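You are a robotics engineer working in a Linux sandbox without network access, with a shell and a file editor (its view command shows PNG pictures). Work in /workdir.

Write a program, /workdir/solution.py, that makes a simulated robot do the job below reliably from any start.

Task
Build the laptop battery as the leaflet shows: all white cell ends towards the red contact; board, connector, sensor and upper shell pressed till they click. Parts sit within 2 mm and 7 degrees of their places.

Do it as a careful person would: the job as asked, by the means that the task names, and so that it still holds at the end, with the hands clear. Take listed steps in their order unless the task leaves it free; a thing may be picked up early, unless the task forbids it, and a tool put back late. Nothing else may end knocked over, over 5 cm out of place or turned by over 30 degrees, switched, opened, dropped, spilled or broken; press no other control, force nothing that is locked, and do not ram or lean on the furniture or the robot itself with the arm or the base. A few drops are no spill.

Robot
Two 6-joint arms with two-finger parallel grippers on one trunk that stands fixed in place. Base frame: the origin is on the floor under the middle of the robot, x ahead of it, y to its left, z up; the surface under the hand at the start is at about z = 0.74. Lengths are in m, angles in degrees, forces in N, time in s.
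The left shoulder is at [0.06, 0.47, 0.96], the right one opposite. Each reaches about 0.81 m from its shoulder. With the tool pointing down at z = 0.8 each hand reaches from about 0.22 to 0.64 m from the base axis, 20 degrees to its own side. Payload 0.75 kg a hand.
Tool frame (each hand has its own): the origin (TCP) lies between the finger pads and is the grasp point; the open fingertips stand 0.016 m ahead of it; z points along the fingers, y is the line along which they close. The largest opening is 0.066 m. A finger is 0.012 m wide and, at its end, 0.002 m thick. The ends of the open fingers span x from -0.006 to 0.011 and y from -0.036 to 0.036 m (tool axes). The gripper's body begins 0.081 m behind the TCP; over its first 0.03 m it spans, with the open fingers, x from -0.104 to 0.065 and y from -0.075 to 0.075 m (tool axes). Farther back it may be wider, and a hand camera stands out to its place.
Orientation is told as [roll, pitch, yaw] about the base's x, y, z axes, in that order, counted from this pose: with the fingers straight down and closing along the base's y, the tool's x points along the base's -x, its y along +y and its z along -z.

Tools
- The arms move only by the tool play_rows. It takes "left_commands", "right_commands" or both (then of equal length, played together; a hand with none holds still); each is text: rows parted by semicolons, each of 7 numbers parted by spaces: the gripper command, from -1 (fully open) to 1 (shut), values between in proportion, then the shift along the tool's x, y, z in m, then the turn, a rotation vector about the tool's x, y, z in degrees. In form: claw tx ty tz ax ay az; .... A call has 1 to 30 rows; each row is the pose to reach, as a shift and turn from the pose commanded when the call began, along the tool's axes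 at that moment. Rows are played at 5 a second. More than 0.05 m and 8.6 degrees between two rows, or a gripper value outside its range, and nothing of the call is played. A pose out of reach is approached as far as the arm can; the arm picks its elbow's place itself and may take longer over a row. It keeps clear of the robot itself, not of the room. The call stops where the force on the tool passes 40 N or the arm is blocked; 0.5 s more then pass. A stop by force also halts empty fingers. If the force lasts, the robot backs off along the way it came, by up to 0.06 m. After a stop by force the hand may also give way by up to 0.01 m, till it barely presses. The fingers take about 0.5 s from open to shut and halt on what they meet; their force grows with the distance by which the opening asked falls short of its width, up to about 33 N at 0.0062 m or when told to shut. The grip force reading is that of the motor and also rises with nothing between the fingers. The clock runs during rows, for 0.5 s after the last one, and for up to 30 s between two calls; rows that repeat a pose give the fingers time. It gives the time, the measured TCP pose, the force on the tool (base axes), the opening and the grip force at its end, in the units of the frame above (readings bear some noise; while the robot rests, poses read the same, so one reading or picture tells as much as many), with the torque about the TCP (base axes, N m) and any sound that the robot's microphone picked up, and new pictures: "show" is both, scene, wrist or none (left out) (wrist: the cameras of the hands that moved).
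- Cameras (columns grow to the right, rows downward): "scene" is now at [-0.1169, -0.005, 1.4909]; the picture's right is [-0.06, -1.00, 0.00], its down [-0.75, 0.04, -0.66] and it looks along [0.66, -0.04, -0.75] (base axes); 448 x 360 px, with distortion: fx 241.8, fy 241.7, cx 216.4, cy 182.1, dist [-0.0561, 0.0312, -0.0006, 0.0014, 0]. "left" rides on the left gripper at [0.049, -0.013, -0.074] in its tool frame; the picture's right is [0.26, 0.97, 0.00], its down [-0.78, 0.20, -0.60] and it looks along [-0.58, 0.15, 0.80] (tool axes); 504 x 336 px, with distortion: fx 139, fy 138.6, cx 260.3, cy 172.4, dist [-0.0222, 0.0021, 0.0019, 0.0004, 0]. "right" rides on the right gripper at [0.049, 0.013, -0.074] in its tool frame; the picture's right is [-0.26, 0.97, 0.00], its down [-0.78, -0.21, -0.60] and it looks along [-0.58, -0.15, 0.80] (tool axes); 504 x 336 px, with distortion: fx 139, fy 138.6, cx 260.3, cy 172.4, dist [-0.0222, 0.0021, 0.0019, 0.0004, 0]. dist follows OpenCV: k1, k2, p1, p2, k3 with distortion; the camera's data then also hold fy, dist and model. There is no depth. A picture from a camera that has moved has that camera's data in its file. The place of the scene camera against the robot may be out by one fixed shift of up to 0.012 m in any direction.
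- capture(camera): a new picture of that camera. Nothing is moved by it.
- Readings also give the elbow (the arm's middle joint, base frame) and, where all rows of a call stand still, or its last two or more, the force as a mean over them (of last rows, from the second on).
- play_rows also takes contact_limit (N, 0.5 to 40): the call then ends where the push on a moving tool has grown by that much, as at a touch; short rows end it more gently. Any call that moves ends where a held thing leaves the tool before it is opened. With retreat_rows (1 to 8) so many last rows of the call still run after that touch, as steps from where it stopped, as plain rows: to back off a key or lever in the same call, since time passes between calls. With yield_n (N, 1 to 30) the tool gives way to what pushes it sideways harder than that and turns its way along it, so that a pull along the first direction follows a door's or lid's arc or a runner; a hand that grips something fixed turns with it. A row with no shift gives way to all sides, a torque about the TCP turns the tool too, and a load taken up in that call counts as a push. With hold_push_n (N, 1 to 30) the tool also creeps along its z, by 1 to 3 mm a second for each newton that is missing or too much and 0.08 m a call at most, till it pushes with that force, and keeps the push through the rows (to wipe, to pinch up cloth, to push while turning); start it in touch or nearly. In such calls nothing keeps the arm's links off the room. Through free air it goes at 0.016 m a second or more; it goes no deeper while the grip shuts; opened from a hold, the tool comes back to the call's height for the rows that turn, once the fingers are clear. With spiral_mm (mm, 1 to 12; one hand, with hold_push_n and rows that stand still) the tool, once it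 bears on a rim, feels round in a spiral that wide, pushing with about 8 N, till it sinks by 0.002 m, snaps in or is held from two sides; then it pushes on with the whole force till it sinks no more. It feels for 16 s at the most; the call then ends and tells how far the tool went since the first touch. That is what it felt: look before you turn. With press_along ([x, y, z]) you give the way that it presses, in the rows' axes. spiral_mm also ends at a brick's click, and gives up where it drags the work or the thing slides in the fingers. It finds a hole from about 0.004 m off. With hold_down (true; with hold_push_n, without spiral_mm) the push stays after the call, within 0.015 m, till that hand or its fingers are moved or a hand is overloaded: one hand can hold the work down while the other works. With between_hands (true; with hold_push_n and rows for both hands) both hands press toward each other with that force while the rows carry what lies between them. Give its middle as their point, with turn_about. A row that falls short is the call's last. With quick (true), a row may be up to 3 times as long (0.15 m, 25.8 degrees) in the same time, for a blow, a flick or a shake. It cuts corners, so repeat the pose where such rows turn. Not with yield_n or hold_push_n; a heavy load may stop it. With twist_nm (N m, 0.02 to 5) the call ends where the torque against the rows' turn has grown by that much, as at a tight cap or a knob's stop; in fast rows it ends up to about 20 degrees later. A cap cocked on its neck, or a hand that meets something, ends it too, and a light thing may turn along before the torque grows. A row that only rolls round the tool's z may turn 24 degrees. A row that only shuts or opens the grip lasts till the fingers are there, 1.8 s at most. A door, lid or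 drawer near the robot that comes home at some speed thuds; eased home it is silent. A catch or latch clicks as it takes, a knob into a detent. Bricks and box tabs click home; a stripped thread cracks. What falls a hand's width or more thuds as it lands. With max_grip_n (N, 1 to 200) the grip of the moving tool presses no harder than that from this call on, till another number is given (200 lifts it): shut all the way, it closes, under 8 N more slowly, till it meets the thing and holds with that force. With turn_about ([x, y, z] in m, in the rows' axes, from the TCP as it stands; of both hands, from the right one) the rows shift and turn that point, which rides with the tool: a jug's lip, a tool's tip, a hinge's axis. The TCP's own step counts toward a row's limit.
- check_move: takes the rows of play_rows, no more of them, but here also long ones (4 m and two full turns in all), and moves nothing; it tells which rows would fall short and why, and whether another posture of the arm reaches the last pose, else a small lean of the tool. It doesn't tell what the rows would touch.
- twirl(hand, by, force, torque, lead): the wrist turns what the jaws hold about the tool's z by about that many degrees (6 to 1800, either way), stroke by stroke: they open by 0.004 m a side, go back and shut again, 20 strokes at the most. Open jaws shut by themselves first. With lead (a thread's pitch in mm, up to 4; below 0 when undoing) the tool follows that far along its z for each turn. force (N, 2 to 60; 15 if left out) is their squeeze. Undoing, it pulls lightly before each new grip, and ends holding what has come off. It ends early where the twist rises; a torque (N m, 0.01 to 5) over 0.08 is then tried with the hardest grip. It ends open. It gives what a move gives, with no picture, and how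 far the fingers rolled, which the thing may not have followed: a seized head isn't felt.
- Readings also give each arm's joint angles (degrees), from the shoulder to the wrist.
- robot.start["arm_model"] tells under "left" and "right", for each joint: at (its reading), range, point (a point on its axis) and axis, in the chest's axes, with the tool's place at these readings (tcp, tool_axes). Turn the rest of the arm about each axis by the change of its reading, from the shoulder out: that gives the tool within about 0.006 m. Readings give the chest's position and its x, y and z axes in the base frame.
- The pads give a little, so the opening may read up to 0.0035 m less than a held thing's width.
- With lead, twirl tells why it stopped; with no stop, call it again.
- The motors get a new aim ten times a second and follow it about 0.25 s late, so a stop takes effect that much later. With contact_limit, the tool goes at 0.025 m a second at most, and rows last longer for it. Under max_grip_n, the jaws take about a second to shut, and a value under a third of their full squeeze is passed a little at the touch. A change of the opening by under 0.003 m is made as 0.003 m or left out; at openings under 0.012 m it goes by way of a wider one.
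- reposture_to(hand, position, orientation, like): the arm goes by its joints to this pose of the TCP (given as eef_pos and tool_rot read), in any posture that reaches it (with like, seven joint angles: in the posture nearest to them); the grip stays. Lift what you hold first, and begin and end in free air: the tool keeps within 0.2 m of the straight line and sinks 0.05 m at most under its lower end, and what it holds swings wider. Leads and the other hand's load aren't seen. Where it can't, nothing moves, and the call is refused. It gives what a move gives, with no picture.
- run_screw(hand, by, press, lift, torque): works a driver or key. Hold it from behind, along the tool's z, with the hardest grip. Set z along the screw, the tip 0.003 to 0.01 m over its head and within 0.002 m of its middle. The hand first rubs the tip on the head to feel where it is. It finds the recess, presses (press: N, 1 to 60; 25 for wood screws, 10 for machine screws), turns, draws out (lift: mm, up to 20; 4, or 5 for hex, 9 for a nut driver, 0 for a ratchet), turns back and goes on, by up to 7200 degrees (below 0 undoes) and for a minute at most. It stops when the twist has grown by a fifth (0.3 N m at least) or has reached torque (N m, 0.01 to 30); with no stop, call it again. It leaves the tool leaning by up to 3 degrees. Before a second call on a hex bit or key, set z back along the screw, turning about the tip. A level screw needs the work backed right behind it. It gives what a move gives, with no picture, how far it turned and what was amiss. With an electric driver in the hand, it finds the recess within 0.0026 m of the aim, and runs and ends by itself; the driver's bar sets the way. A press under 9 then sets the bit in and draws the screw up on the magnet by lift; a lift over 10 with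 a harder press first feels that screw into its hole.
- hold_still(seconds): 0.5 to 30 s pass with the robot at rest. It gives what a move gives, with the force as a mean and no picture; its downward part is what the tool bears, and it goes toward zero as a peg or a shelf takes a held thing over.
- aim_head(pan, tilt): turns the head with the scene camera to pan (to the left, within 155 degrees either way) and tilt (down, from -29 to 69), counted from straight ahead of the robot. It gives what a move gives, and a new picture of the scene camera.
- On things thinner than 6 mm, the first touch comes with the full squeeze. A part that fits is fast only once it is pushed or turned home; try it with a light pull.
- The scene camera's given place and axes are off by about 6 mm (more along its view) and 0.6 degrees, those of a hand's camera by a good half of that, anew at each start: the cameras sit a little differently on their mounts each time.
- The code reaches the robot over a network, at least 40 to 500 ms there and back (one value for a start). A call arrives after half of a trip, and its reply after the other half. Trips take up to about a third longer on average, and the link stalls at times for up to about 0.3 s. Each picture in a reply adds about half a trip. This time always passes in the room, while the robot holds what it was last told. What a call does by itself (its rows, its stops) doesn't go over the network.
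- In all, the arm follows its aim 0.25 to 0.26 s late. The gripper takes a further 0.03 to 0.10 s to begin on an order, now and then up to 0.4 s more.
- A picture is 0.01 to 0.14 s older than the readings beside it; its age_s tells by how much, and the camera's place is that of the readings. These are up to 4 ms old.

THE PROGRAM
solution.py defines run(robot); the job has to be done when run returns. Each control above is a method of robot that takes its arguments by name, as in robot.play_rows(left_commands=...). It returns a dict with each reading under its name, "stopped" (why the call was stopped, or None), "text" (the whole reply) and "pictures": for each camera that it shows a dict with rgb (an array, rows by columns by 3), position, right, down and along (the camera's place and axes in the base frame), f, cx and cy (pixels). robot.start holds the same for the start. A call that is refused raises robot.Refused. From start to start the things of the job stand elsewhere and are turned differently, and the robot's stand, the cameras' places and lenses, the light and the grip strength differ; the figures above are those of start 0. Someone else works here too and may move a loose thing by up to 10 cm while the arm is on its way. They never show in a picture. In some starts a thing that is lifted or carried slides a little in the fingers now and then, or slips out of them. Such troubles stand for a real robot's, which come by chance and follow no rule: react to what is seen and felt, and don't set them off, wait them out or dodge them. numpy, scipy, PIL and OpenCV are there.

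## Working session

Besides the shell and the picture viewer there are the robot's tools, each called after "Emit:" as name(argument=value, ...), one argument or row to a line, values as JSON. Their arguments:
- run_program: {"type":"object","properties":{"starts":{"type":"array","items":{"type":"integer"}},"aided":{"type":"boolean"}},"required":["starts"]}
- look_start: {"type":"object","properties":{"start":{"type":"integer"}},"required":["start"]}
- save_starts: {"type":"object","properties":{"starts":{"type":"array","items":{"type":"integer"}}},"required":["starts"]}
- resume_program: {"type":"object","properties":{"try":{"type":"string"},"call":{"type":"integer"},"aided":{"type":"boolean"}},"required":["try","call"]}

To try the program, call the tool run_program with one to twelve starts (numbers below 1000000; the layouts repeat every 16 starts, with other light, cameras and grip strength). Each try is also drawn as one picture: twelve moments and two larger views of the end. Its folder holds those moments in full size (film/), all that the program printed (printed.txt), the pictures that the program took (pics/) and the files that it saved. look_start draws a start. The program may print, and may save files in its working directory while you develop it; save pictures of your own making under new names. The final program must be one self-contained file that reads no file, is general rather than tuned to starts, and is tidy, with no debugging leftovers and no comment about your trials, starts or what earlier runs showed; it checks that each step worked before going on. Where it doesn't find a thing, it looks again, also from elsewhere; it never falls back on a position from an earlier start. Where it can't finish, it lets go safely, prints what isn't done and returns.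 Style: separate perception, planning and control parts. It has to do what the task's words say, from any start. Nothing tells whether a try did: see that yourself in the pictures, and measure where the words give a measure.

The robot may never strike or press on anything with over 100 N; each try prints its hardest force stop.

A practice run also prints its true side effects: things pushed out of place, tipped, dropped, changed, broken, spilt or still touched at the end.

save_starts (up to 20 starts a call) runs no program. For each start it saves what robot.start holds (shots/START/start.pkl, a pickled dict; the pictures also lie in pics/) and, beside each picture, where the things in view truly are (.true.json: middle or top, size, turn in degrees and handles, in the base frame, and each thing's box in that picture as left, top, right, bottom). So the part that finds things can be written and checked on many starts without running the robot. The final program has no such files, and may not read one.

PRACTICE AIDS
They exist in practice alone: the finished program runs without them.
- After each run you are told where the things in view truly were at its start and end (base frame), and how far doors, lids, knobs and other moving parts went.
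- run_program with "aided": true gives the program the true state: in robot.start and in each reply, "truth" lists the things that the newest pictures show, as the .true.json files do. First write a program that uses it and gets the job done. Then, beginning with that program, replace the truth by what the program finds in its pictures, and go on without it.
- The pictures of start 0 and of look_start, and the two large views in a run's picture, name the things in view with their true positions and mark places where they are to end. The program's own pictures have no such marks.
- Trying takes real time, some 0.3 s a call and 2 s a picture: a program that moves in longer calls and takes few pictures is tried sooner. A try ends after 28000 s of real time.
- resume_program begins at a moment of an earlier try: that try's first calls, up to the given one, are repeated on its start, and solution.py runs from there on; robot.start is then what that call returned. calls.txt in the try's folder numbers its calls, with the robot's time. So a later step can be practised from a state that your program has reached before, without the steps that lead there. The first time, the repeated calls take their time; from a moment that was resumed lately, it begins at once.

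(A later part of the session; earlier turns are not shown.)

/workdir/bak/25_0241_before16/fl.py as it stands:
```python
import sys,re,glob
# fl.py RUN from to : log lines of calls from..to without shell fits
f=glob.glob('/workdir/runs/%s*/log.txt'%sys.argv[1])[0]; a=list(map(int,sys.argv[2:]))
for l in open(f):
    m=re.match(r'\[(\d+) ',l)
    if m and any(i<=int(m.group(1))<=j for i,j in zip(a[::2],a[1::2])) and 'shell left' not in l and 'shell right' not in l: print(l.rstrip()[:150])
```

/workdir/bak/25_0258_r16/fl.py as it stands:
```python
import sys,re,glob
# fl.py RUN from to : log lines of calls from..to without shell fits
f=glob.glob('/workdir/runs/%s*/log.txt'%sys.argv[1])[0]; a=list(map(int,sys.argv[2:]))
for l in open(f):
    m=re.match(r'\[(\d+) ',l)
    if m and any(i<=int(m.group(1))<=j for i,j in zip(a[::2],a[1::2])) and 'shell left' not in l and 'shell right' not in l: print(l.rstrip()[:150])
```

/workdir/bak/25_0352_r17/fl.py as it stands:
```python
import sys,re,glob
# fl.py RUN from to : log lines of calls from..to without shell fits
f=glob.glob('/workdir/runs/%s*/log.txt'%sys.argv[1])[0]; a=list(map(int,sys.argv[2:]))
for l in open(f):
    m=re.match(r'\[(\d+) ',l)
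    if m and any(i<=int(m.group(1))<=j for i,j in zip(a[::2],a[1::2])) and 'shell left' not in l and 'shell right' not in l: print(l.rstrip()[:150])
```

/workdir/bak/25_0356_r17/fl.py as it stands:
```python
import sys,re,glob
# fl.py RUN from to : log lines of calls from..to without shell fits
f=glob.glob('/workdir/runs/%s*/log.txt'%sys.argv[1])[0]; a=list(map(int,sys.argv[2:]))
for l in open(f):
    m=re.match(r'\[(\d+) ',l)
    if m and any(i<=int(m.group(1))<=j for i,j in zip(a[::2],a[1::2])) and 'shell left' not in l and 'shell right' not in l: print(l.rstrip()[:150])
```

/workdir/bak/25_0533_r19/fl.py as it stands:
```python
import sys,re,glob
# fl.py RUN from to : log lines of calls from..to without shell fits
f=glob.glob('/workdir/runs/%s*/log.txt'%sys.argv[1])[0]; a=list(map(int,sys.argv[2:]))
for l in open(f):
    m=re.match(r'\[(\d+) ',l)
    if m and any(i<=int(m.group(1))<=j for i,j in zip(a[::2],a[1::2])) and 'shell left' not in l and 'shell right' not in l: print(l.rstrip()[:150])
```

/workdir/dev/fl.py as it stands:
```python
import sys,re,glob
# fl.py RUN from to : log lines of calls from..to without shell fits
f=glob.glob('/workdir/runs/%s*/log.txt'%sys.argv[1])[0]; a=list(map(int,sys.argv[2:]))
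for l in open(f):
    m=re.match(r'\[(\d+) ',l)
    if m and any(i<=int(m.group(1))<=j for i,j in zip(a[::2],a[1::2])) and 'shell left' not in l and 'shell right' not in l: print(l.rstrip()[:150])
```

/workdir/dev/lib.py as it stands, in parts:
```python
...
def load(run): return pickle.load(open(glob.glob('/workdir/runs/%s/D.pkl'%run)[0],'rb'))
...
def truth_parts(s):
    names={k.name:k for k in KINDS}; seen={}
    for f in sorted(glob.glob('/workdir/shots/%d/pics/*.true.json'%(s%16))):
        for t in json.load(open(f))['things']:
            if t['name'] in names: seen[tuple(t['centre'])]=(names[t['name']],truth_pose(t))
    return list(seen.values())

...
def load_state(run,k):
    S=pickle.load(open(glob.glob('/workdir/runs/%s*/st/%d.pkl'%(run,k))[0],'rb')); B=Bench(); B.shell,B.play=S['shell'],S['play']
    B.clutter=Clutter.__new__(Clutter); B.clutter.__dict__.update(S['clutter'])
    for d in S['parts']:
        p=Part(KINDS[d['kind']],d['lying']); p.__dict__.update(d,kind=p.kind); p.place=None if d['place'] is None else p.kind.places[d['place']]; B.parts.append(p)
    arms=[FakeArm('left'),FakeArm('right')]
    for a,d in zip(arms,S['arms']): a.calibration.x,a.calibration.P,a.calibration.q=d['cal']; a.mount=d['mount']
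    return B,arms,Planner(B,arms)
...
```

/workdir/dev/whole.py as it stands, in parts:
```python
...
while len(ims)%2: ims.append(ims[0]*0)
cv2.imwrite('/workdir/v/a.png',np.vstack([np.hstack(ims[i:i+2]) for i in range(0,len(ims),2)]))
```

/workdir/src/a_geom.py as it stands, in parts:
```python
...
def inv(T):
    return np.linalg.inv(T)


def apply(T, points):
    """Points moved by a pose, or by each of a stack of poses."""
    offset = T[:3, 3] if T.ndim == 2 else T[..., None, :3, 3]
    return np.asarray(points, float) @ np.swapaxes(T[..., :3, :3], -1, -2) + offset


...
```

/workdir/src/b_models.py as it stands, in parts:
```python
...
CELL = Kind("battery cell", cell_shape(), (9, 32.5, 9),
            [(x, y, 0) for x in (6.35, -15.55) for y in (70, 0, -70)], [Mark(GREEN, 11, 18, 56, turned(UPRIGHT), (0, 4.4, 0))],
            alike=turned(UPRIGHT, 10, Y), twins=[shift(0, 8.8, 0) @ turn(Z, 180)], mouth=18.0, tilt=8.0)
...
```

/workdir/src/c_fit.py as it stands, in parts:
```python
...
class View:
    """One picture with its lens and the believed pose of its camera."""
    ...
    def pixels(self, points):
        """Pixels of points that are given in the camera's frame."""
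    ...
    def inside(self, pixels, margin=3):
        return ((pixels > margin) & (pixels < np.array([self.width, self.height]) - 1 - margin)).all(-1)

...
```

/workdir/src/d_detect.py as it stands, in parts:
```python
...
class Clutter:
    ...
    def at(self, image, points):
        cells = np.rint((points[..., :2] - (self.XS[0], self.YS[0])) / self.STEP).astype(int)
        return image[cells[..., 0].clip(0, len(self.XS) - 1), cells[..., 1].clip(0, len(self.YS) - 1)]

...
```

```bash
cd /workdir && cat > dev/t_cnt.py <<'E'
from lib import *
for s in range(16):
    P=truth_parts(s); print(s,collections.Counter(k.name for k,T in P)['battery cell'],[tuple(T[:3,3].round().astype(int).tolist()) for k,T in P if k is CELL])
names=collections.Counter()
for f in sorted(glob.glob('/workdir/shots/2/pics/*.true.json')):
    for t in json.load(open(f))['things']: names[(t['name'],tuple(t['centre']),tuple(t.get('size',())))]+=1
for k in names: print(k)
E
dev/py dev/t_cnt.py; python3 dev/fl.py 019_start82 500 600 | cut -c1-190
```

```text
0 6 [(295, 164, 749), (345, -50, 749), (450, 186, 755), (659, 77, 749), (324, 27, 749), (614, 176, 752)]
1 6 [(362, 9, 749), (348, 262, 755), (652, 174, 749), (342, 123, 749), (280, 186, 749), (300, 281, 749)]
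2 6 [(394, 55, 749), (282, 135, 749), (361, -65, 749), (628, -53, 749), (340, -167, 749), (666, 144, 749)]
3 6 [(288, 158, 749), (287, 200, 749), (364, 160, 749), (301, 98, 749), (353, -4, 749), (591, 201, 749)]
4 6 [(610, 256, 749), (278, 340, 749), (358, 288, 749), (595, 343, 749), (583, 48, 749), (605, 174, 749)]
5 6 [(462, 156, 749), (303, 125, 749), (638, 151, 749), (468, 220, 755), (324, 24, 749), (658, 283, 749)]
6 6 [(312, 343, 749), (483, 254, 749), (433, 329, 755), (623, 329, 749), (304, 116, 749), (379, 125, 749)]
7 6 [(332, 126, 749), (355, 74, 749), (428, 220, 755), (460, 151, 749), (298, 246, 752), (626, 199, 749)]
8 6 [(335, 210, 755), (311, -14, 749), (465, 104, 749), (338, 116, 754), (287, 70, 749), (623, 219, 749)]
9 6 [(372, 184, 755), (399, -36, 749), (418, -136, 749), (662, 82, 749), (654, 164, 749), (408, 63, 749)]
10 6 [(376, 98, 749), (438, 270, 755), (436, -35, 749), (388, 153, 749), (326, 247, 749), (411, 194, 749)]
11 6 [(355, 105, 749), (644, 218, 752), (437, 101, 749), (331, 295, 749), (400, -10, 749), (710, 329, 749)]
12 6 [(297, -8, 749), (274, 142, 749), (329, 69, 749), (673, 179, 749), (508, 170, 755), (453, 116, 755)]
13 6 [(308, 223, 749), (409, 126, 755), (310, -64, 749), (374, -3, 749), (585, 98, 749), (305, 39, 749)]
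14 6 [(430, 297, 755), (288, 329, 749), (320, 97, 749), (286, 164, 749), (622, 315, 749), (361, 233, 749)]
15 6 [(613, 223, 749), (348, 14, 749), (593, 313, 749), (339, 125, 749), (451, 232, 755), (508, 284, 755)]
('minus contact', (0.328, -0.295, 0.755), (0.004, 0.04, 0.018))
('bridge contact', (0.33, -0.343, 0.755), (0.004, 0.04, 0.018))
('bridge contact', (0.394, -0.293, 0.755), (0.004, 0.04, 0.018))
('plus contact', (0.396, -0.341, 0.755), (0.004, 0.04, 0.018))
('battery cell', (0.394, 0.055, 0.749), (0.065, 0.018, 0.018))
('battery cell', (0.282, 0.135, 0.749), (0.065, 0.018, 0.018))
('battery cell', (0.361, -0.065, 0.749), (0.065, 0.018, 0.018))
('battery cell', (0.628, -0.053, 0.749), (0.065, 0.018, 0.018))
('battery cell', (0.34, -0.167, 0.749), (0.065, 0.018, 0.018))
('battery cell', (0.666, 0.144, 0.749), (0.065, 0.018, 0.018))
('control board', (0.528, -0.418, 0.743), (0.1, 0.006, 0.018))
('connector', (0.631, -0.213, 0.743), (0.034, 0.006, 0.024))
('heat sensor', (0.304, -0.048, 0.743), (0.016, 0.006, 0.018))
('upper battery shell', (0.533, -0.071, 0.747), (0.224, 0.056, 0.015))
('lower battery shell', (0.448, -0.09, 0.746), (0.224, 0.056, 0.012))
('cell rest', (0.467, 0.124, 0.745), (0.09, 0.25, 0.01))
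[500 1043] level toe 6.8 heel 6.6 back -1.5 across 2.1
[504 1050]  fit 205 lying battery cell agr 0.23 len 221 [-0.6 -0.4 -0.7 1.4 0.2 -0.4] share 0.87 [0.0]
[504 1050]    truth lying err [-0.2 0.6 0.4] tool [0.5 -0.1 -0.4] start off 1.5 tilt 67
[504 1050] review battery cell [-0.8 -0.4 -0.5 -0.4 -0.5 1.1] True
[504 1050] === STEP 12 battery cell cpu 117
[504 1050] plan battery cell 13.5 (left,False) (right,True) [660.7 149.0 749.0]
[506 1059]  fit 206 lying battery cell agr 0.13 len 206 [2.8 2.7 -0.3 -0.8 -0.5 1.2] share -1.88 [0.0 -33.7]
[506 1059]    truth lying err [4.6 -2.3 -0.3] tool [-3.0 3.1 2.7] start off 5.3 tilt 84 UNSEEN
[506 1059]  fit 207 lying battery cell agr 0.10 len 250 [-0.5 4.1 -5.3 6.7 4.0 8.6] share -1.45 [-23.1 0.0]
[506 1059]    truth lying err [-4.6 15.5 -6.5] tool [17.3 0.9 -2.0] start off 20.8 tilt 84 UNSEEN
[506 1059]  fit 208 lying battery cell agr 0.12 len 214 [4.3 -4.1 3.2 0.4 -0.0 1.8] share -1.89 [0.0 -34.0]
[506 1059]    truth lying err [0.7 2.8 3.2] tool [0.5 2.3 -3.6] start off 7.8 tilt 84 UNSEEN
[506 1059]  fit 209 lying battery cell agr 0.10 len 186 [5.1 -0.2 0.2 2.4 1.3 5.9] share -1.87 [0.0 -33.2]
[506 1059]    truth lying err [12.1 -17.1 0.2] tool [-17.6 4.1 10.5] start off 18.3 tilt 84 UNSEEN
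[506 1059]  fit 210 lying battery cell agr 0.08 len 188 [3.9 5.3 -1.6 3.3 1.6 5.3] share -1.44 [-33.7 0.0]
[506 1059]    truth lying err [20.5 -31.1 -2.2] tool [-30.4 5.7 20.9] start off 31.2 tilt 84 UNSEEN
[506 1059] TROUBLE the battery cell is not where it was seen
[513 1077] found battery cell (0.41,660,149,749) (0.2,660,121,749) (-0.7,649,143,749) (-1.01,538,148,751) (-1.02,538,130,751)
[513 1077] plan battery cell 13.5 (left,False) (right,True) [660.3 148.8 749.0]
[514 1084]  fit 211 lying battery cell agr 0.16 len 197 [5.0 -8.3 1.6 13.8 7.4 -4.1] share 0.49 [-121.3 0.0]
[514 1084]    truth lying err [10.0 -21.1 -0.8] tool [-19.8 -1.8 12.3] start off 5.3 tilt 84
[514 1084]  fit 212 lying battery cell agr 0.16 len 237 [5.3 -9.4 5.6 1.2 0.1 -5.1] share -0.52 [0.0 -64.7]
[514 1084]    truth lying err [-6.4 7.9 5.6] tool [5.9 -1.6 -9.8] start off 20.9 tilt 84 UNSEEN
[514 1084]  fit 213 lying battery cell agr 0.16 len 223 [1.9 -2.7 1.8 -1.0 -0.1 -5.2] share -0.50 [0.0 -44.2]
[514 1084]    truth lying err [-3.3 3.3 1.8] tool [3.0 -1.2 -3.9] start off 8.0 tilt 84 UNSEEN
[514 1084]  fit 214 lying battery cell agr 0.16 len 184 [1.8 -2.6 -2.2 12.6 7.2 -3.2] share 0.53 [-26.3 0.0]
[514 1084]    truth lying err [13.4 -26.7 -4.4] tool [-23.7 -1.6 18.7] start off 18.2 tilt 84
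[514 1084]  fit 215 lying battery cell agr 0.16 len 174 [-1.3 3.1 -5.9 11.7 6.5 -2.5] share 0.57 [-15.2 0.0]
[514 1084]    truth lying err [16.9 -32.2 -7.9] tool [-27.5 -1.3 25.0] start off 31.2 tilt 84
[514 1084] plan battery cell 15.0 (left,False) (right,True) [669.0 132.9 748.2]
[515 1088]  fit 216 lying battery cell agr 0.16 len 227 [-2.7 2.6 -0.2 -0.0 -1.1 7.6] share 0.35 [0.0 -136.4]
[515 1088]    truth lying err [7.3 -18.5 -1.0] tool [-17.8 0.2 8.9] start off 23.4 tilt 84
[515 1088]  fit 217 lying battery cell agr 0.19 len 205 [-1.3 13.7 -6.3 -6.1 -3.2 1.9] share 0.55 [0.0 -136.7]
[515 1088]    truth lying err [19.6 -30.0 -14.1] tool [-25.8 3.2 28.4] start off 49.0 tilt 84
[515 1088]  fit 218 lying battery cell agr 0.17 len 210 [-0.1 6.7 -4.8 -3.9 -2.3 3.0] share 0.52 [0.0 -147.1]
[515 1088]    truth lying err [15.4 -25.7 -9.2] tool [-23.0 2.4 21.2] start off 36.1 tilt 84
[515 1088]  fit 219 lying battery cell agr 0.30 len 247 [-3.4 2.5 -0.7 -11.5 -5.9 0.5] share 0.69 [-32.6 0.0]
[515 1088]    truth lying err [-2.8 0.5 2.4] tool [0.1 -1.5 -3.4] start off 11.2 tilt 84
[515 1088]  fit 220 lying battery cell agr 0.16 len 290 [-8.6 1.0 7.0 -4.9 -2.9 1.6] share 0.55 [0.0 -27.1]
[515 1088]    truth lying err [-9.6 2.4 13.3] tool [-0.9 -3.5 -16.1] start off 6.4 tilt 84
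[515 1088] plan battery cell 12.9 (left,False) (right,True) [656.2 154.5 751.4]
[516 1091]  fit 221 lying battery cell agr 0.39 len 202 [-0.1 0.6 0.1 -0.6 -0.3 -0.7] share 0.75 [0.0 -171.6]
[516 1091]    truth lying err [-2.8 1.1 2.5] tool [0.8 -2.0 -3.3] start off 3.7 tilt 84
[516 1091]  fit 222 lying battery cell agr 0.34 len 220 [7.0 -15.9 4.0 1.4 0.8 -0.3] share 0.66 [0.0 -190.0]
[516 1091]    truth lying err [-7.3 7.9 7.6] tool [5.7 -2.9 -11.5] start off 28.0 tilt 84
[516 1091]  fit 223 lying battery cell agr 0.38 len 208 [3.8 -8.1 1.7 0.4 0.0 -0.5] share 0.71 [0.0 -211.6]
[516 1091]    truth lying err [-4.8 4.1 4.8] tool [2.9 -2.4 -6.9] start off 15.2 tilt 84
[516 1091]  fit 224 lying battery cell agr 0.38 len 198 [-3.3 8.5 -2.1 -1.7 -0.7 -0.8] share 0.79 [0.0 -177.7]
[516 1091]    truth lying err [-0.3 -2.6 -0.3] tool [-1.8 -1.5 1.2] start off 11.6 tilt 84
[516 1091]  fit 225 lying battery cell agr 0.37 len 195 [-5.7 14.9 -5.3 -3.3 -1.3 -1.2] share 0.82 [0.0 -173.0]
[516 1091]    truth lying err [3.1 -7.9 -4.2] tool [-5.5 -0.8 7.6] start off 24.4 tilt 84
[517 1094]  fit 226 lying battery cell agr 0.34 len 452 [0.3 0.0 -0.1 0.1 -0.0 -0.1] share 0.43 [0.0]
[517 1094]    truth lying err [-2.5 1.1 2.5] tool [0.7 -1.7 -3.2] start off 4.0 tilt 84
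[524 1102] at the grasp left [-6.3 0.8 -16.6]
[524 1102] TROUBLE the fingers do not get to the battery cell
[526 1106] plan battery cell 14.2 (left,False) (right,True) [656.5 155.1 751.5]
[527 1108]  fit 227 lying battery cell agr 0.36 len 211 [1.1 -1.7 -1.2 -0.2 -0.2 0.4] share 0.83 [0.0]
[527 1108]    truth lying err [-1.4 -0.5 1.2] tool [-0.3 -1.3 -1.5] start off 3.7 tilt 84
[527 1108]  fit 228 lying battery cell agr 0.34 len 221 [8.6 -21.0 1.6 1.7 0.1 1.2] share 0.79 [0.0]
[527 1108]    truth lying err [-5.1 3.5 5.1] tool [3.6 -2.3 -6.8] start off 28.3 tilt 84
[527 1108]  fit 229 lying battery cell agr 0.35 len 211 [5.2 -11.7 -0.1 0.6 -0.1 0.7] share 0.82 [0.0]
[527 1108]    truth lying err [-2.9 1.1 2.8] tool [1.3 -1.7 -3.6] start off 15.5 tilt 84
[527 1108]  fit 230 lying battery cell agr 0.36 len 206 [-3.0 8.3 -2.4 -0.9 -0.4 0.1] share 0.84 [0.0]
[527 1108]    truth lying err [0.2 -2.3 -0.4] tool [-2.0 -0.8 0.9] start off 11.2 tilt 84
[527 1108]  fit 231 lying battery cell agr 0.35 len 205 [-5.8 16.8 -4.8 -2.1 -0.7 -0.6] share 0.86 [0.0]
[527 1108]    truth lying err [3.0 -5.4 -3.3] tool [-5.0 -0.1 4.9] start off 24.0 tilt 84
[528 1110]  fit 232 lying battery cell agr 0.33 len 457 [0.4 -0.2 -0.2 -0.1 -0.1 -0.3] share 0.48 [0.0]
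[528 1110]    truth lying err [-1.0 -0.8 1.0] tool [-0.6 -1.0 -1.1] start off 2.0 tilt 84
[535 1119] at the grasp left [-6.4 0.2 -14.8]
[535 1119] TROUBLE the fingers do not get to the battery cell
[537 1122] plan battery cell 14.9 (left,False) (right,True) [658.0 153.2 750.0]
[537 1122] TROUBLE the battery cell cannot be picked up
[556 1173] found battery cell (0.32,658,152,749) (-0.06,687,135,749) (-0.13,633,160,749) (-0.14,658,124,749) (-0.19,662,171,749)
[556 1173] plan battery cell 15.4 (left,False) (right,True) [658.2 151.5 749.0]
[558 1183]  fit 233 lying battery cell agr 0.42 len 278 [0.8 -0.2 -1.2 0.5 -0.1 1.3] share 0.96 [0.0 -103.0]
[558 1183]    truth lying err [0.0 -2.7 -1.2] tool [1.6 1.1 2.3] start off 2.6 tilt 84
[559 1184]  fit 234 lying battery cell agr 0.40 len 573 [0.0 0.2 0.1 0.0 -0.0 0.1] share 0.92 [0.0 -195.2]
[559 1184]    truth lying err [0.1 -2.6 -1.1] tool [1.5 1.1 2.1] start off 3.0 tilt 84
[566 1194] at the grasp left [-8.4 2.8 -17.4]
[566 1194] TROUBLE the fingers do not get to the battery cell
[568 1197] plan battery cell 15.9 (left,False) (right,True) [659.1 151.4 747.9]
[570 1206]  fit 235 lying battery cell agr 0.29 len 238 [-1.2 2.0 1.9 1.0 1.0 0.6] share 0.73 [0.0]
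[570 1206]    truth lying err [-1.1 -0.6 0.7] tool [-0.5 -1.2 -0.8] start off 2.8 tilt 84
[570 1206]  fit 236 lying battery cell agr 0.30 len 247 [6.9 -18.8 3.4 2.3 2.5 0.5] share 0.68 [0.0]
[570 1206]    truth lying err [-4.2 2.1 2.4] tool [2.0 -2.5 -4.2] start off 23.7 tilt 84
[570 1206]  fit 237 lying battery cell agr 0.30 len 242 [2.9 -8.5 2.5 1.6 2.1 0.5] share 0.70 [0.0]
[570 1206]    truth lying err [-2.6 0.7 1.4] tool [0.7 -1.8 -2.3] start off 10.8 tilt 84
[570 1206]  fit 238 lying battery cell agr 0.28 len 228 [-3.6 10.2 -0.7 0.1 0.6 -0.3] share 0.77 [0.0]
[570 1206]    truth lying err [2.0 -4.1 -1.9] tool [-3.1 -0.2 3.8] start off 15.4 tilt 84
[570 1206]  fit 239 lying battery cell agr 0.30 len 215 [-2.8 15.1 -5.6 -1.6 -1.3 -1.8] share 0.80 [0.0]
[570 1206]    truth lying err [8.4 -10.9 -6.9] tool [-8.5 1.9 12.7] start off 28.4 tilt 84
[571 1208]  fit 240 lying battery cell agr 0.26 len 525 [0.2 -0.1 0.2 -0.1 -0.0 -0.0] share 0.42 [0.0]
[571 1208]    truth lying err [-1.0 -0.7 0.9] tool [-0.7 -1.0 -0.8] start off 1.5 tilt 84
[578 1216] at the grasp left [0.2 -3.7 2.0]
[579 1218] gap 16.7 of 18.0
[580 1220]  fit 241 held battery cell agr 0.28 len 264 [-1.6 -0.4 0.6 -1.3 -1.2 0.5] share -0.13 [0.0]
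[580 1220]    truth held err [-1.7 -0.1 1.4] tool [-0.1 -1.4 -1.7] start off 2.7 tilt 59
[580 1220] plan battery cell 3.2 (left,False) (right,True) [649.3 155.9 750.4]
[582 1230]  fit 242 held battery cell agr 0.40 len 256 [-1.5 -0.1 0.9 -0.1 0.1 0.1] share 0.75 [0.0]
[582 1230]    truth held err [0.6 1.6 -0.0] tool [0.7 -0.7 -1.4] start off 3.3 tilt 21
[584 1234]  fit 243 offered battery cell agr 0.32 len 376 [-1.3 -1.0 -0.3 -0.9 0.7 -1.1] share 0.83 [0.0]
[584 1234]    truth offered err [-0.6 -0.4 -1.3] tool [1.1 -0.5 0.8] start off 1.3 tilt 21
[585 1236]  fit 244 offered battery cell agr 0.34 len 746 [0.2 -0.1 0.5 -0.1 -0.7 -0.4] share 0.83 [0.0]
[585 1236]    truth offered err [-0.4 -0.5 -0.8] tool [0.8 -0.5 0.3] start off 1.5 tilt 21
[587 1239] at the grasp right [-0.9 -0.1 -0.3]
[588 1241] gap 16.5 of 18.0
[593 1252]  fit 245 held battery cell agr 0.32 len 339 [-0.9 -0.1 0.1 -0.1 2.2 -0.1] share 0.71 [0.0]
[593 1252]    truth held err [-0.3 -0.2 -1.0] tool [0.7 -0.4 0.7] start off 1.7 tilt 20
[593 1252] plan battery cell 0.8 (right,False) [373.7 -38.2 832.0]
[595 1258]  fit 247 held battery cell agr 0.27 len 346 [0.9 -0.0 -0.1 -0.1 -0.6 0.2] share 0.87 [0.0]
[595 1258]    truth held err [0.1 0.1 -0.4] tool [0.1 0.1 0.4] start off 1.1 tilt 34
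[596 1261]  fit 249 held battery cell agr 0.24 len 334 [-0.8 -0.0 0.5 0.1 0.6 0.2] share 0.88 [0.0]
[596 1261]    truth held err [-0.6 -0.3 -1.8] tool [-0.5 -0.9 1.6] start off 1.4 tilt 34
[596 1261] hover toe 21.3 heel 31.4 back 3.5 across -0.2
[597 1264] dip toe 8.5 heel 17.4 back 1.0 across -0.1 wanted 9.0
[598 1266] slide toe 8.1 heel 16.3 back -3.2 across 0.5
[599 1267] heel toe 7.1 heel 12.0 back -3.6 across 1.7
[600 1268] level toe 8.7 heel 8.5 back -2.2 across 2.2
```

View /workdir/runs/019_start82/film.png

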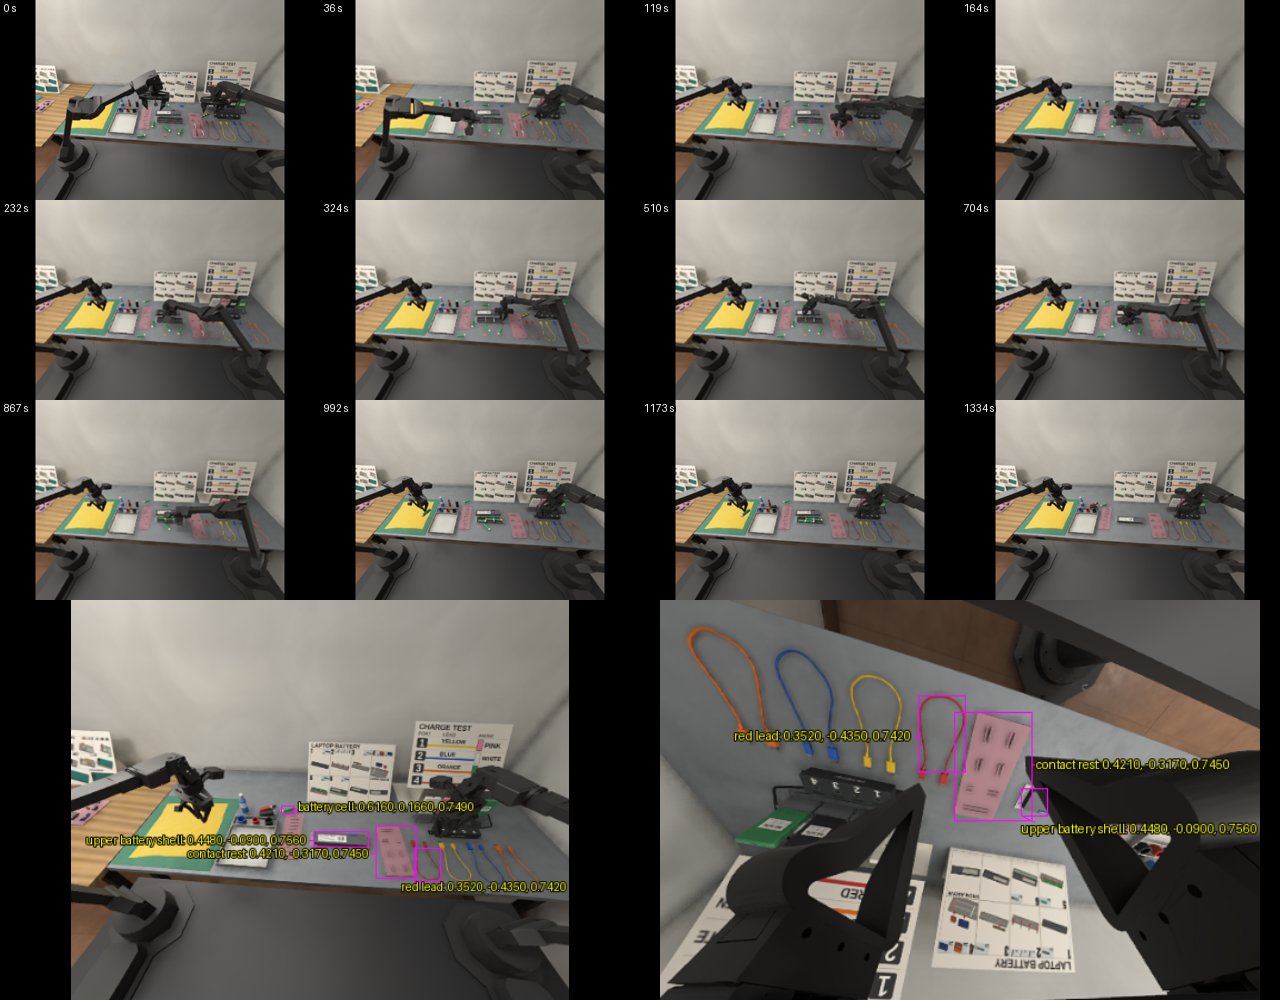

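```bash
cd /workdir && python3 dev/fl.py 019_start82 338 400 | grep -v "  pins" | cut -c1-200; grep -n "heard" runs/019_start90/log.txt runs/019_start82/log.txt | cut -c1-150; grep -c "heard: .*pop" runs/01[6-9]*/log.txt | grep -v ":0"
```

```text
[338 698] === STEP 7 battery cell cpu 78
[338 698] plan battery cell 1.3 (right,False) [351.7 -55.4 749.0]
[340 706]  fit 131 lying battery cell agr 0.44 len 267 [2.7 0.0 -0.8 -1.3 0.9 3.0] share 0.88 [0.0 -114.9]
[340 706]    truth lying err [0.5 -0.4 -0.8] tool [-0.1 -0.6 0.8] start off 2.3 tilt 0
[341 708]  fit 132 lying battery cell agr 0.42 len 591 [-0.1 0.1 0.1 -0.1 0.1 -0.1] share 0.86 [0.0 -226.5]
[341 708]    truth lying err [0.3 -0.4 -0.7] tool [0.0 -0.5 0.7] start off 1.0 tilt 0
[346 714] at the grasp right [-0.1 -0.3 0.3]
[347 716] gap 16.7 of 18.0
[348 718]  fit 133 held battery cell agr 0.35 len 334 [-0.5 -0.0 -0.2 0.1 0.1 -0.2] share 0.72 [0.0]
[348 718]    truth held err [-0.3 0.4 -0.8] tool [-0.1 0.5 0.8] start off 1.2 tilt 1
[348 718] plan battery cell 1.3 (right,False) [355.7 -52.6 773.2]
[349 720] STOPPED stopped in row 4 (right hand): the held thing left the tool; the commanded pose is now the measured one
[349 720] TROUBLE the right arm was stopped
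[352 724] plan battery cell 1.5 (left,False) [388.1 65.0 749.0]
[354 731]  fit 134 lying battery cell agr 0.32 len 261 [-0.3 -0.7 0.4 0.4 2.3 -1.4] share 0.77 [0.0 -169.5]
[354 731]    truth lying err [0.8 0.3 0.4] tool [-0.7 0.3 -0.4] start off 1.5 tilt 0
[354 731]  fit 135 lying battery cell agr 0.23 len 244 [25.7 -7.9 -2.8 -1.7 1.3 -2.7] share 0.13 [0.0 -145.2]
[354 731]    truth lying err [0.8 -6.9 -2.8] tool [-0.9 -6.9 2.8] start off 24.9 tilt 0
[354 731]  fit 136 lying battery cell agr 0.31 len 260 [12.5 -0.8 0.7 0.3 2.7 -1.4] share 0.77 [0.0 -184.4]
[354 731]    truth lying err [0.6 0.2 0.7] tool [-0.6 0.2 -0.7] start off 11.9 tilt 0
[354 731]  fit 137 lying battery cell agr 0.32 len 258 [-13.1 -0.6 -0.2 0.3 1.8 -1.5] share 0.77 [0.0 -168.1]
[354 731]    truth lying err [1.0 0.4 -0.2] tool [-1.0 0.4 0.2] start off 14.1 tilt 0
[354 731]  fit 138 lying battery cell agr 0.19 len 234 [-15.7 0.2 -7.3 -0.1 14.5 0.7] share 0.45 [0.0 -56.6]
[354 731]    truth lying err [11.4 1.2 -7.3] tool [-11.4 1.3 7.3] start off 27.1 tilt 0
[355 734]  fit 139 lying battery cell agr 0.30 len 574 [-0.1 -0.3 0.2 -0.0 0.3 -0.0] share 0.63 [0.0]
[355 734]    truth lying err [0.7 -0.0 0.5] tool [-0.7 -0.0 -0.6] start off 0.9 tilt 0
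[358 738] at the grasp left [0.2 -0.3 0.3]
[359 740] gap 16.7 of 18.0
[360 742]  fit 140 held battery cell agr 0.35 len 313 [-0.2 -0.1 0.3 0.0 0.1 0.5] share 0.62 [0.0]
[360 742]    truth held err [0.1 -0.8 0.3] tool [-0.1 -0.7 -0.3] start off 0.9 tilt 1
[360 742] plan battery cell 1.5 (left,False) [387.1 64.2 772.3]
[361 747]  fit 142 held battery cell agr 0.28 len 316 [-0.3 0.0 0.1 0.1 -0.5 -0.5] share 0.49 [0.0]
[361 747]    truth held err [0.4 0.5 -0.1] tool [-0.5 -0.4 0.2] start off 0.4 tilt 19
[362 749]  fit 144 held battery cell agr 0.25 len 320 [0.0 0.1 0.1 0.3 0.1 -0.2] share 0.47 [0.0]
[362 749]    truth held err [0.1 0.2 -0.8] tool [-0.4 0.1 0.7] start off 0.7 tilt 20
[363 751] hover toe 20.5 heel 29.4 back 2.3 across -0.3
[364 753] dip toe 10.0 heel 19.5 back 4.1 across -0.3 wanted 9.0
[365 754] slide toe 8.5 heel 17.3 back -3.1 across 2.6
[366 756] heel toe 6.6 heel 11.7 back -2.6 across 0.8
[367 757] level toe 8.4 heel 8.5 back -2.1 across 2.0
[369 760] SOUND ['heard: pop']
[371 763]  fit 146 lying battery cell agr 0.35 len 234 [-0.3 0.8 0.3 -3.2 -0.3 0.2] share 0.54 [0.0]
[371 763]    truth lying err [0.0 -0.2 1.3] tool [0.3 -0.4 -1.2] start off 1.5 tilt 0
[371 763] review battery cell [-0.2 0.8 3.1 -0.4 0.7 -0.6] True
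[374 774]  fit 148 lying battery cell agr 0.29 len 240 [0.5 0.5 -0.3 0.1 0.0 0.3] share 0.68 [0.0]
[374 774]    truth lying err [0.6 0.2 1.0] tool [0.7 -0.3 -1.0] start off 1.3 tilt 0
[381 783] press 6 reads 12 [-0.0 -0.1 -0.2]
[382 784] press 8 reads 14 [-1.4 -0.2 -0.1]
[385 788]  fit 150 lying battery cell agr 0.34 len 195 [0.3 0.1 -1.4 1.1 -0.1 -0.5] share 0.68 [0.0]
[385 788]    truth lying err [0.8 0.3 -0.8] tool [0.7 -0.3 0.9] start off 0.8 tilt 0
[385 788] review battery cell [0.5 1.4 0.3 0.5 1.3 -2.0] True
[385 788] === STEP 8 battery cell cpu 88
[385 788] plan battery cell 2.1 (right,False) [273.4 148.2 749.0]
[387 799]  fit 151 lying battery cell agr 0.56 len 222 [1.5 -2.9 -1.4 0.8 -0.1 1.5] share 0.94 [0.0 -85.4]
[387 799]    truth lying err [-0.0 0.3 -1.4] tool [0.0 -0.2 1.4] start off 3.6 tilt 0
[388 801]  fit 152 lying battery cell agr 0.55 len 496 [-0.1 -0.3 0.2 0.0 0.3 0.1] share 0.86 [0.0 -153.5]
[388 801]    truth lying err [-0.2 0.0 -1.1] tool [-0.1 -0.4 1.0] start off 1.3 tilt 0
[392 806] at the grasp right [-0.0 0.0 0.6]
[393 808] gap 16.7 of 18.0
[394 810]  fit 153 held battery cell agr 0.44 len 303 [0.1 -0.1 -0.6 0.2 0.6 -0.0] share 0.82 [0.0]
[394 810]    truth held err [-0.5 -0.6 -0.4] tool [-0.5 -0.7 0.2] start off 1.2 tilt 1
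[394 810] plan battery cell 0.9 (right,False) [274.5 146.4 771.6]
[395 813]  fit 155 held battery cell agr 0.37 len 283 [0.3 0.1 -0.3 0.2 0.3 0.2] share 0.78 [0.0]
[395 813]    truth held err [1.0 -0.6 -1.4] tool [-0.6 0.9 1.4] start off 2.1 tilt 14
[396 816]  fit 157 held battery cell agr 0.29 len 288 [0.4 0.0 -0.5 -0.1 -0.2 0.1] share 0.74 [0.0]
[396 816]    truth held err [0.5 -0.5 -0.7] tool [-0.5 0.5 0.7] start off 1.5 tilt 15
[400 821] hover toe 21.0 heel 30.0 back 3.9 across -0.1
runs/019_start90/log.txt:300:[269 525] SOUND ['heard: snap']
runs/019_start90/log.txt:364:[318 618] SOUND ['heard: snap']
runs/019_start90/log.txt:447:[395 743] SOUND ['heard: snap']
runs/019_start90/log.txt:953:[745 1463] SOUND ['heard: snap']
runs/019_start82/log.txt:243:[218 472] SOUND ['heard: snap']
runs/019_start82/log.txt:319:[287 603] SOUND ['heard: snap']
runs/019_start82/log.txt:367:[334 691] SOUND ['heard: snap']
runs/019_start82/log.txt:412:[369 760] SOUND ['heard: pop']
runs/019_start82/log.txt:726:[636 1323] SOUND ['heard: snap']
runs/016_start54/log.txt:1
runs/017_start74/log.txt:1
runs/017_start78/log.txt:1
runs/019_start80/log.txt:1
runs/019_start82/log.txt:1
runs/019_start86/log.txt:1
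runs/019_start89/log.txt:1
runs/019_start91/log.txt:1
```

```bash
cd /workdir && ls runs/019_start82/pics | head -8; ls runs/019_start82/pics | wc -l; cat > dev/at.py <<'E'
# at.py RUN x y z n0 n1 [radius]: crops round a base-frame point in all pictures (told poses)
from lib import *
run=glob.glob('/workdir/runs/%s*'%sys.argv[1])[0]; P=np.array(list(map(float,sys.argv[2:5]))); n0,n1=int(sys.argv[5]),int(sys.argv[6]); R=float(sys.argv[7]) if len(sys.argv)>7 else 70
far=float(sys.argv[8]) if len(sys.argv)>8 else 330
ims=[]
for f in sorted(glob.glob(run+'/pics/*.json'),key=lambda f:int(os.path.basename(f).split('_')[0])):
    n=int(os.path.basename(f).split('_')[0])
    if not n0<=n<=n1 or 'true' in f: continue
    j=json.load(open(f)); j['rgb']=cv2.imread(f[:-5]+'.png')[:,:,::-1]; v=View(j); p=apply(inv(v.pose),P); px=v.pixels(p)
    if p[2]<20 or not v.inside(px) or (np.linalg.norm(p)>far and 'scene' not in f): continue
    h=R*v.lens[0,0]/p[2]; z=110/h*(1 if 'scene' in f else -1); M=np.array([[z,0,110-z*px[0]],[0,z,110-z*px[1]]])
    im=cv2.warpAffine(v.rgb.astype(np.uint8)[:,:,::-1],M,(220,220),flags=cv2.INTER_CUBIC); im=((im/255.)**.7*255).astype(np.uint8)
    cv2.circle(im,(110,110),2,(255,0,255),-1); cv2.putText(im,os.path.basename(f)[:-5],(3,13),0,.45,(0,255,255),1); ims.append(im)
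print(len(ims))
if len(ims)>36: ims=[ims[int(k)] for k in np.linspace(0,len(ims)-1,36)]
ims+= [0*ims[0]]*(-len(ims)%6); cv2.imwrite('/workdir/v/a.png',np.vstack([np.hstack(ims[k:k+6]) for k in range(0,len(ims),6)]))
E
ls runs/019_start82/pics | sort -n | tail -3; sed -n 365,375p runs/019_start82/calls.txt | cut -c1-150
```

```text
000_left.json
000_left.png
000_right.json
000_right.png
000_scene.json
000_scene.png
006_scene.json
006_scene.png
378
685_right.png
694_right.json
694_right.png
365 755.7 s play_rows
366 757.1 s play_rows
367 758.2 s play_rows
368 759.5 s play_rows
369 761.1 s play_rows
370 762.8 s play_rows
371 767.9 s play_rows
372 772.6 s play_rows
373 773.7 s play_rows
374 775.8 s play_rows
375 776.9 s play_rows
```

```bash
cd /workdir && dev/py dev/at.py 019_start82 454 -20 751 380 700 75 260
```

```text
42
```

View /workdir/v/a.png

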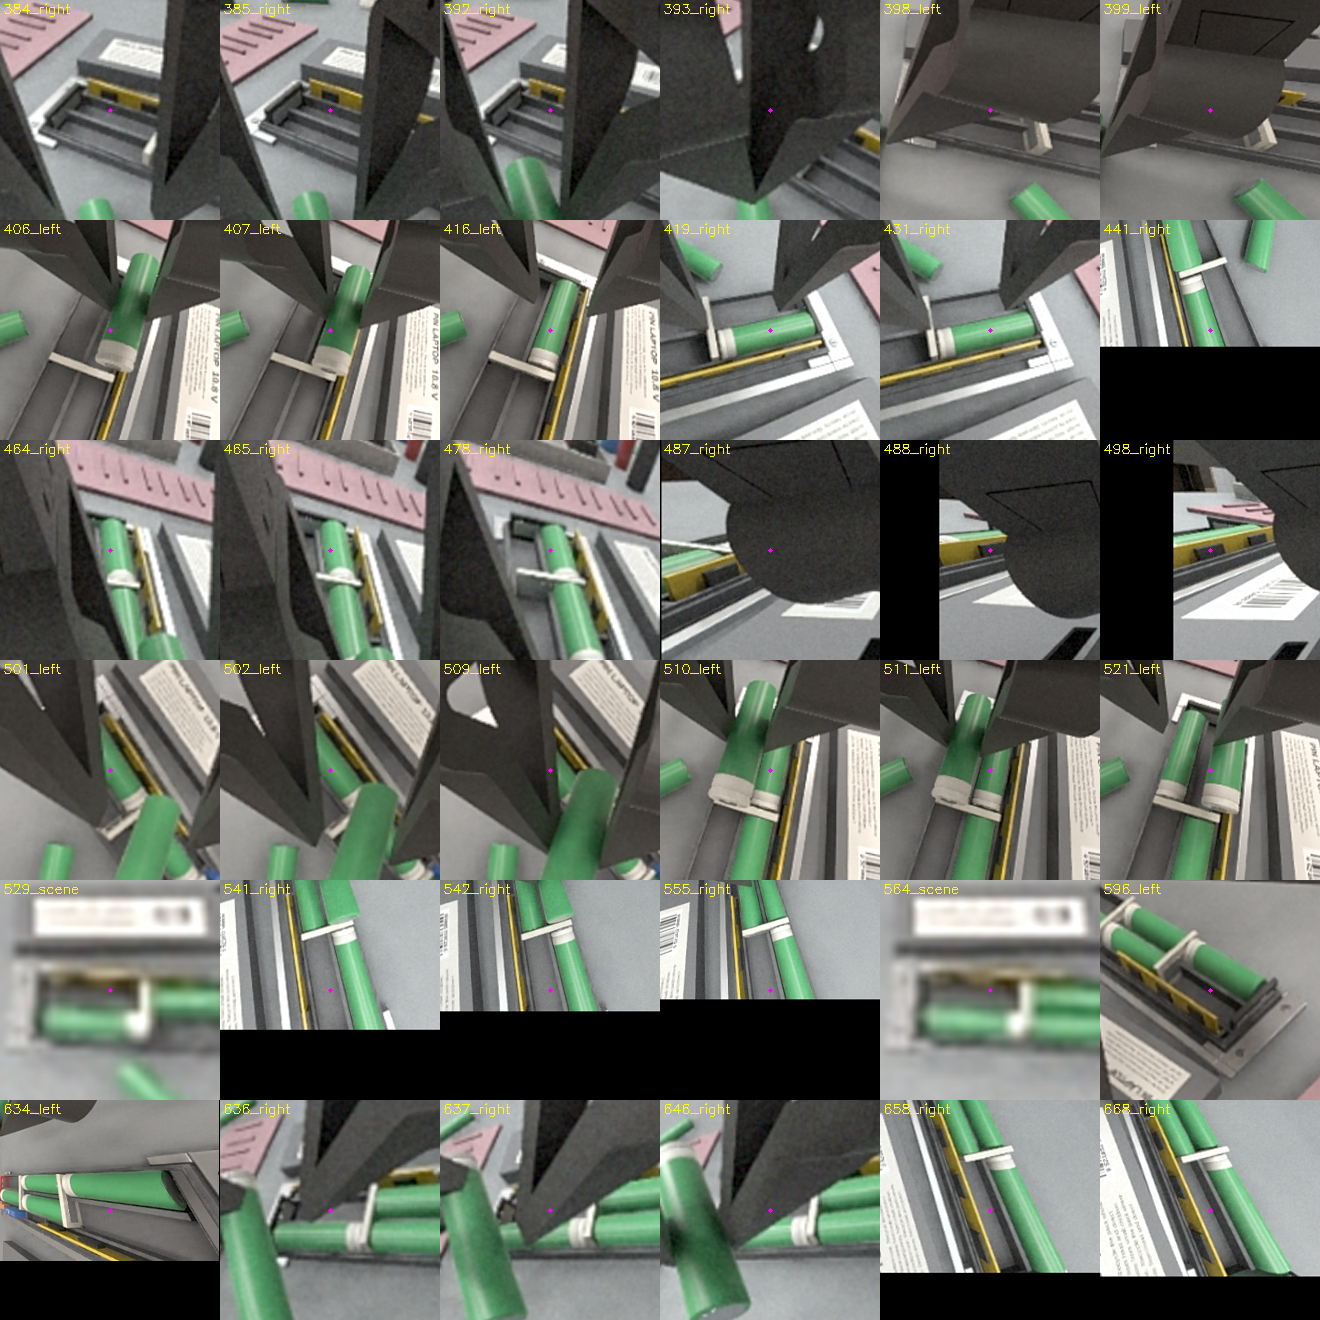

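```bash
cd /workdir && for r in 016_start54 017_start74 017_start78 019_start80 019_start82 019_start86 019_start89 019_start91; do echo "== $r"; grep -v "truth\|  fit\| fit " runs/$r/log.txt | awk '/=== STEP/{s=$0} {a[NR]=$0} /heard: .*pop/{print s; for(i=NR-3;i<=NR;i++) print a[i]; f=2; next} f>0{print; f--}' | cut -c1-140; done; ls runs/019_start82/pics | grep -E "^5[12]" | grep png; python3 dev/fl.py 019_start82 460 490 | grep -v "truth" | cut -c1-170
```

```text
== 016_start54
[336 754] === STEP 6 heat sensor cpu 86
[421 943] press 14 reads 26 [-0.8 0.5 -0.3]
[422 944] SOUND ['heard: snap']
[422 944] press 16 reads 19 [-0.6 0.5 -0.9]
[423 945] SOUND ['heard: pop']
[426 951] review heat sensor [-0.2 0.1 0.6 -0.2 0.1 0.6] True True
[426 951] === STEP 7 battery cell cpu 98
== 017_start74
[339 756] === STEP 6 heat sensor cpu 85
[371 821] press 8 reads 23 [-0.9 -0.5 -0.2]
[372 822] SOUND ['heard: snap']
[372 822] press 10 reads 16 [-1.2 -0.5 -1.1]
[373 823] SOUND ['heard: pop']
[376 828] review heat sensor [0.4 -0.1 0.2 0.4 -0.1 0.0] True True
[376 828] === STEP 7 battery cell cpu 90
== 017_start78
[294 591] === STEP 6 heat sensor cpu 86
[405 779] press 14 reads 29 [-0.0 0.2 -0.5]
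[406 780] SOUND ['heard: snap']
[406 780] press 16 reads 21 [-0.2 0.1 -0.8]
[407 781] SOUND ['heard: pop']
[410 786] review heat sensor [0.1 0.0 0.2 0.0 0.0 0.3] True True
[410 786] === STEP 7 battery cell cpu 98
== 019_start80
[592 1303] === STEP 9 battery cell cpu 120
[624 1379] slide toe 7.9 heel 16.9 back -1.2 across -1.0
[625 1380] heel toe 7.2 heel 12.4 back -1.1 across -0.3
[626 1382] level toe 8.3 heel 8.3 back -1.3 across 0.6
[628 1385] SOUND ['heard: pop']
[630 1389] review battery cell [0.1 0.3 0.6 -0.1 0.3 1.0] True
[630 1389] === STEP 10 battery cell cpu 130
== 019_start82
[338 698] === STEP 7 battery cell cpu 78
[365 754] slide toe 8.5 heel 17.3 back -3.1 across 2.6
[366 756] heel toe 6.6 heel 11.7 back -2.6 across 0.8
[367 757] level toe 8.4 heel 8.5 back -2.1 across 2.0
[369 760] SOUND ['heard: pop']
[371 763] review battery cell [-0.2 0.8 3.1 -0.4 0.7 -0.6] True
[381 783] press 6 reads 12 [-0.0 -0.1 -0.2]
== 019_start86
[218 529] === STEP 5 connector cpu 71
[227 558] at the grasp left [0.5 -0.4 -0.0]
[228 560] gap 22.7 of 24.0
[229 562] plan connector 6.1 (left,False) (right,True) (left,True) [572.6 256.9 767.9]
[231 572] SOUND ['heard: pop']
[239 586] at the grasp right [0.7 1.2 1.5]
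[240 588] gap 5.3 of 6.0
== 019_start89
[562 1077] === STEP 9 battery cell cpu 126
[582 1112] slide toe 5.9 heel 14.7 back -1.4 across -3.8
[583 1113] heel toe 6.3 heel 11.4 back -2.1 across -1.3
[584 1114] level toe 8.0 heel 7.8 back -2.0 across 0.2
[586 1116] SOUND ['heard: pop']
[588 1120] review battery cell [-0.3 1.1 0.3 0.5 1.1 -0.6] True
[588 1120] === STEP 10 battery cell cpu 131
== 019_start91
[633 1131] === STEP 7 battery cell cpu 109
[650 1174] slide toe 7.6 heel 16.4 back -1.4 across -3.4
[651 1175] heel toe 7.2 heel 12.1 back -1.6 across -1.9
[652 1176] level toe 8.2 heel 8.3 back -0.2 across 0.3
[654 1180] SOUND ['heard: pop']
[655 1181] SOUND ['heard: snap']
[656 1183] review battery cell [1.3 0.4 -1.7 -0.0 0.4 0.9] True
510_left.png
511_left.png
521_left.png
523_left.png
525_left.png
527_left.png
529_scene.png
[460 944]  fit 186 held battery cell agr 0.30 len 330 [-0.1 0.1 -1.0 0.2 -1.0 0.1] share 0.68 [0.0]
[460 944] plan battery cell 0.9 (left,False) [411.9 -44.4 835.7]
[461 948]  fit 188 held battery cell agr 0.27 len 351 [0.3 -0.0 -1.0 -0.1 -0.0 -0.4] share 0.49 [0.0]
[462 951]  fit 190 held battery cell agr 0.28 len 350 [0.2 0.0 -0.2 0.2 0.3 -0.1] share 0.39 [0.0]
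[463 953] hover toe 20.9 heel 29.6 back 2.8 across 0.6
[464 954] dip toe 10.3 heel 19.1 back 3.0 across 0.8 wanted 9.0
[465 956] slide toe 9.7 heel 18.5 back -3.6 across 5.3
[466 957] heel toe 7.0 heel 11.9 back -2.9 across 1.9
[467 959] level toe 8.1 heel 7.9 back -2.6 across 2.3
[471 965]  fit 192 lying battery cell agr 0.36 len 233 [-0.1 0.8 -1.4 -1.8 -0.0 -0.2] share 0.40 [0.0]
[471 965] review battery cell [-0.2 0.8 0.6 -0.0 0.8 -1.4] True
[471 965] === STEP 11 battery cell cpu 106
[479 992] found battery cell (0.73,661,149,749) (0.68,364,-55,749) (-0.26,636,158,749) (-0.29,689,132,749) (-0.31,660,121,749) (-0.38,567,202,749)
[479 992] plan battery cell 1.7 (right,False) [364.2 -55.4 749.0]
[481 1003]  fit 193 lying battery cell agr 0.36 len 304 [3.7 0.3 -2.3 -1.4 1.6 2.5] share 0.93 [0.0 -63.0]
[481 1003]  fit 194 lying battery cell agr 0.16 len 275 [16.1 10.8 -2.2 -0.0 -0.1 2.9] share 0.55 [-43.6 0.0]
[481 1003]  fit 195 lying battery cell agr 0.41 len 297 [13.3 8.9 -2.6 -1.9 1.9 2.5] share 0.93 [0.0 -94.4]
[481 1003]  fit 196 lying battery cell agr 0.41 len 299 [-6.0 -8.4 -2.4 -1.8 1.8 2.5] share 0.93 [0.0 -68.7]
[481 1003]  fit 197 lying battery cell agr 0.41 len 297 [-15.7 -17.2 -2.6 -1.8 1.8 2.6] share 0.93 [0.0 -96.9]
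[482 1007]  fit 198 lying battery cell agr 0.37 len 644 [-0.2 -0.2 -0.7 0.1 -0.0 0.1] share 0.94 [0.0 -120.4]
[486 1013] at the grasp right [1.0 -0.9 -1.1]
[487 1015] gap 16.7 of 18.0
[488 1017]  fit 199 held battery cell agr 0.38 len 346 [-0.4 -0.2 -0.0 0.5 0.3 -0.2] share 0.89 [0.0 -167.4]
[488 1017] plan battery cell 0.6 (right,False) [366.7 -53.6 771.6]
```

```bash
cd /workdir && python3 - <<'E'
import cv2,numpy as np
ims=[cv2.resize(cv2.imread('runs/019_start82/pics/%s.png'%n)[::-1,::-1],None,fx=1.5,fy=1.5,interpolation=cv2.INTER_CUBIC) for n in('511_left','521_left','523_left','525_left')]
im=np.vstack([np.hstack(ims[:2]),np.hstack(ims[2:])]); cv2.imwrite('v/a.png',((im/255.)**.7*255).astype(np.uint8))
E
```

```text
(no output)
```

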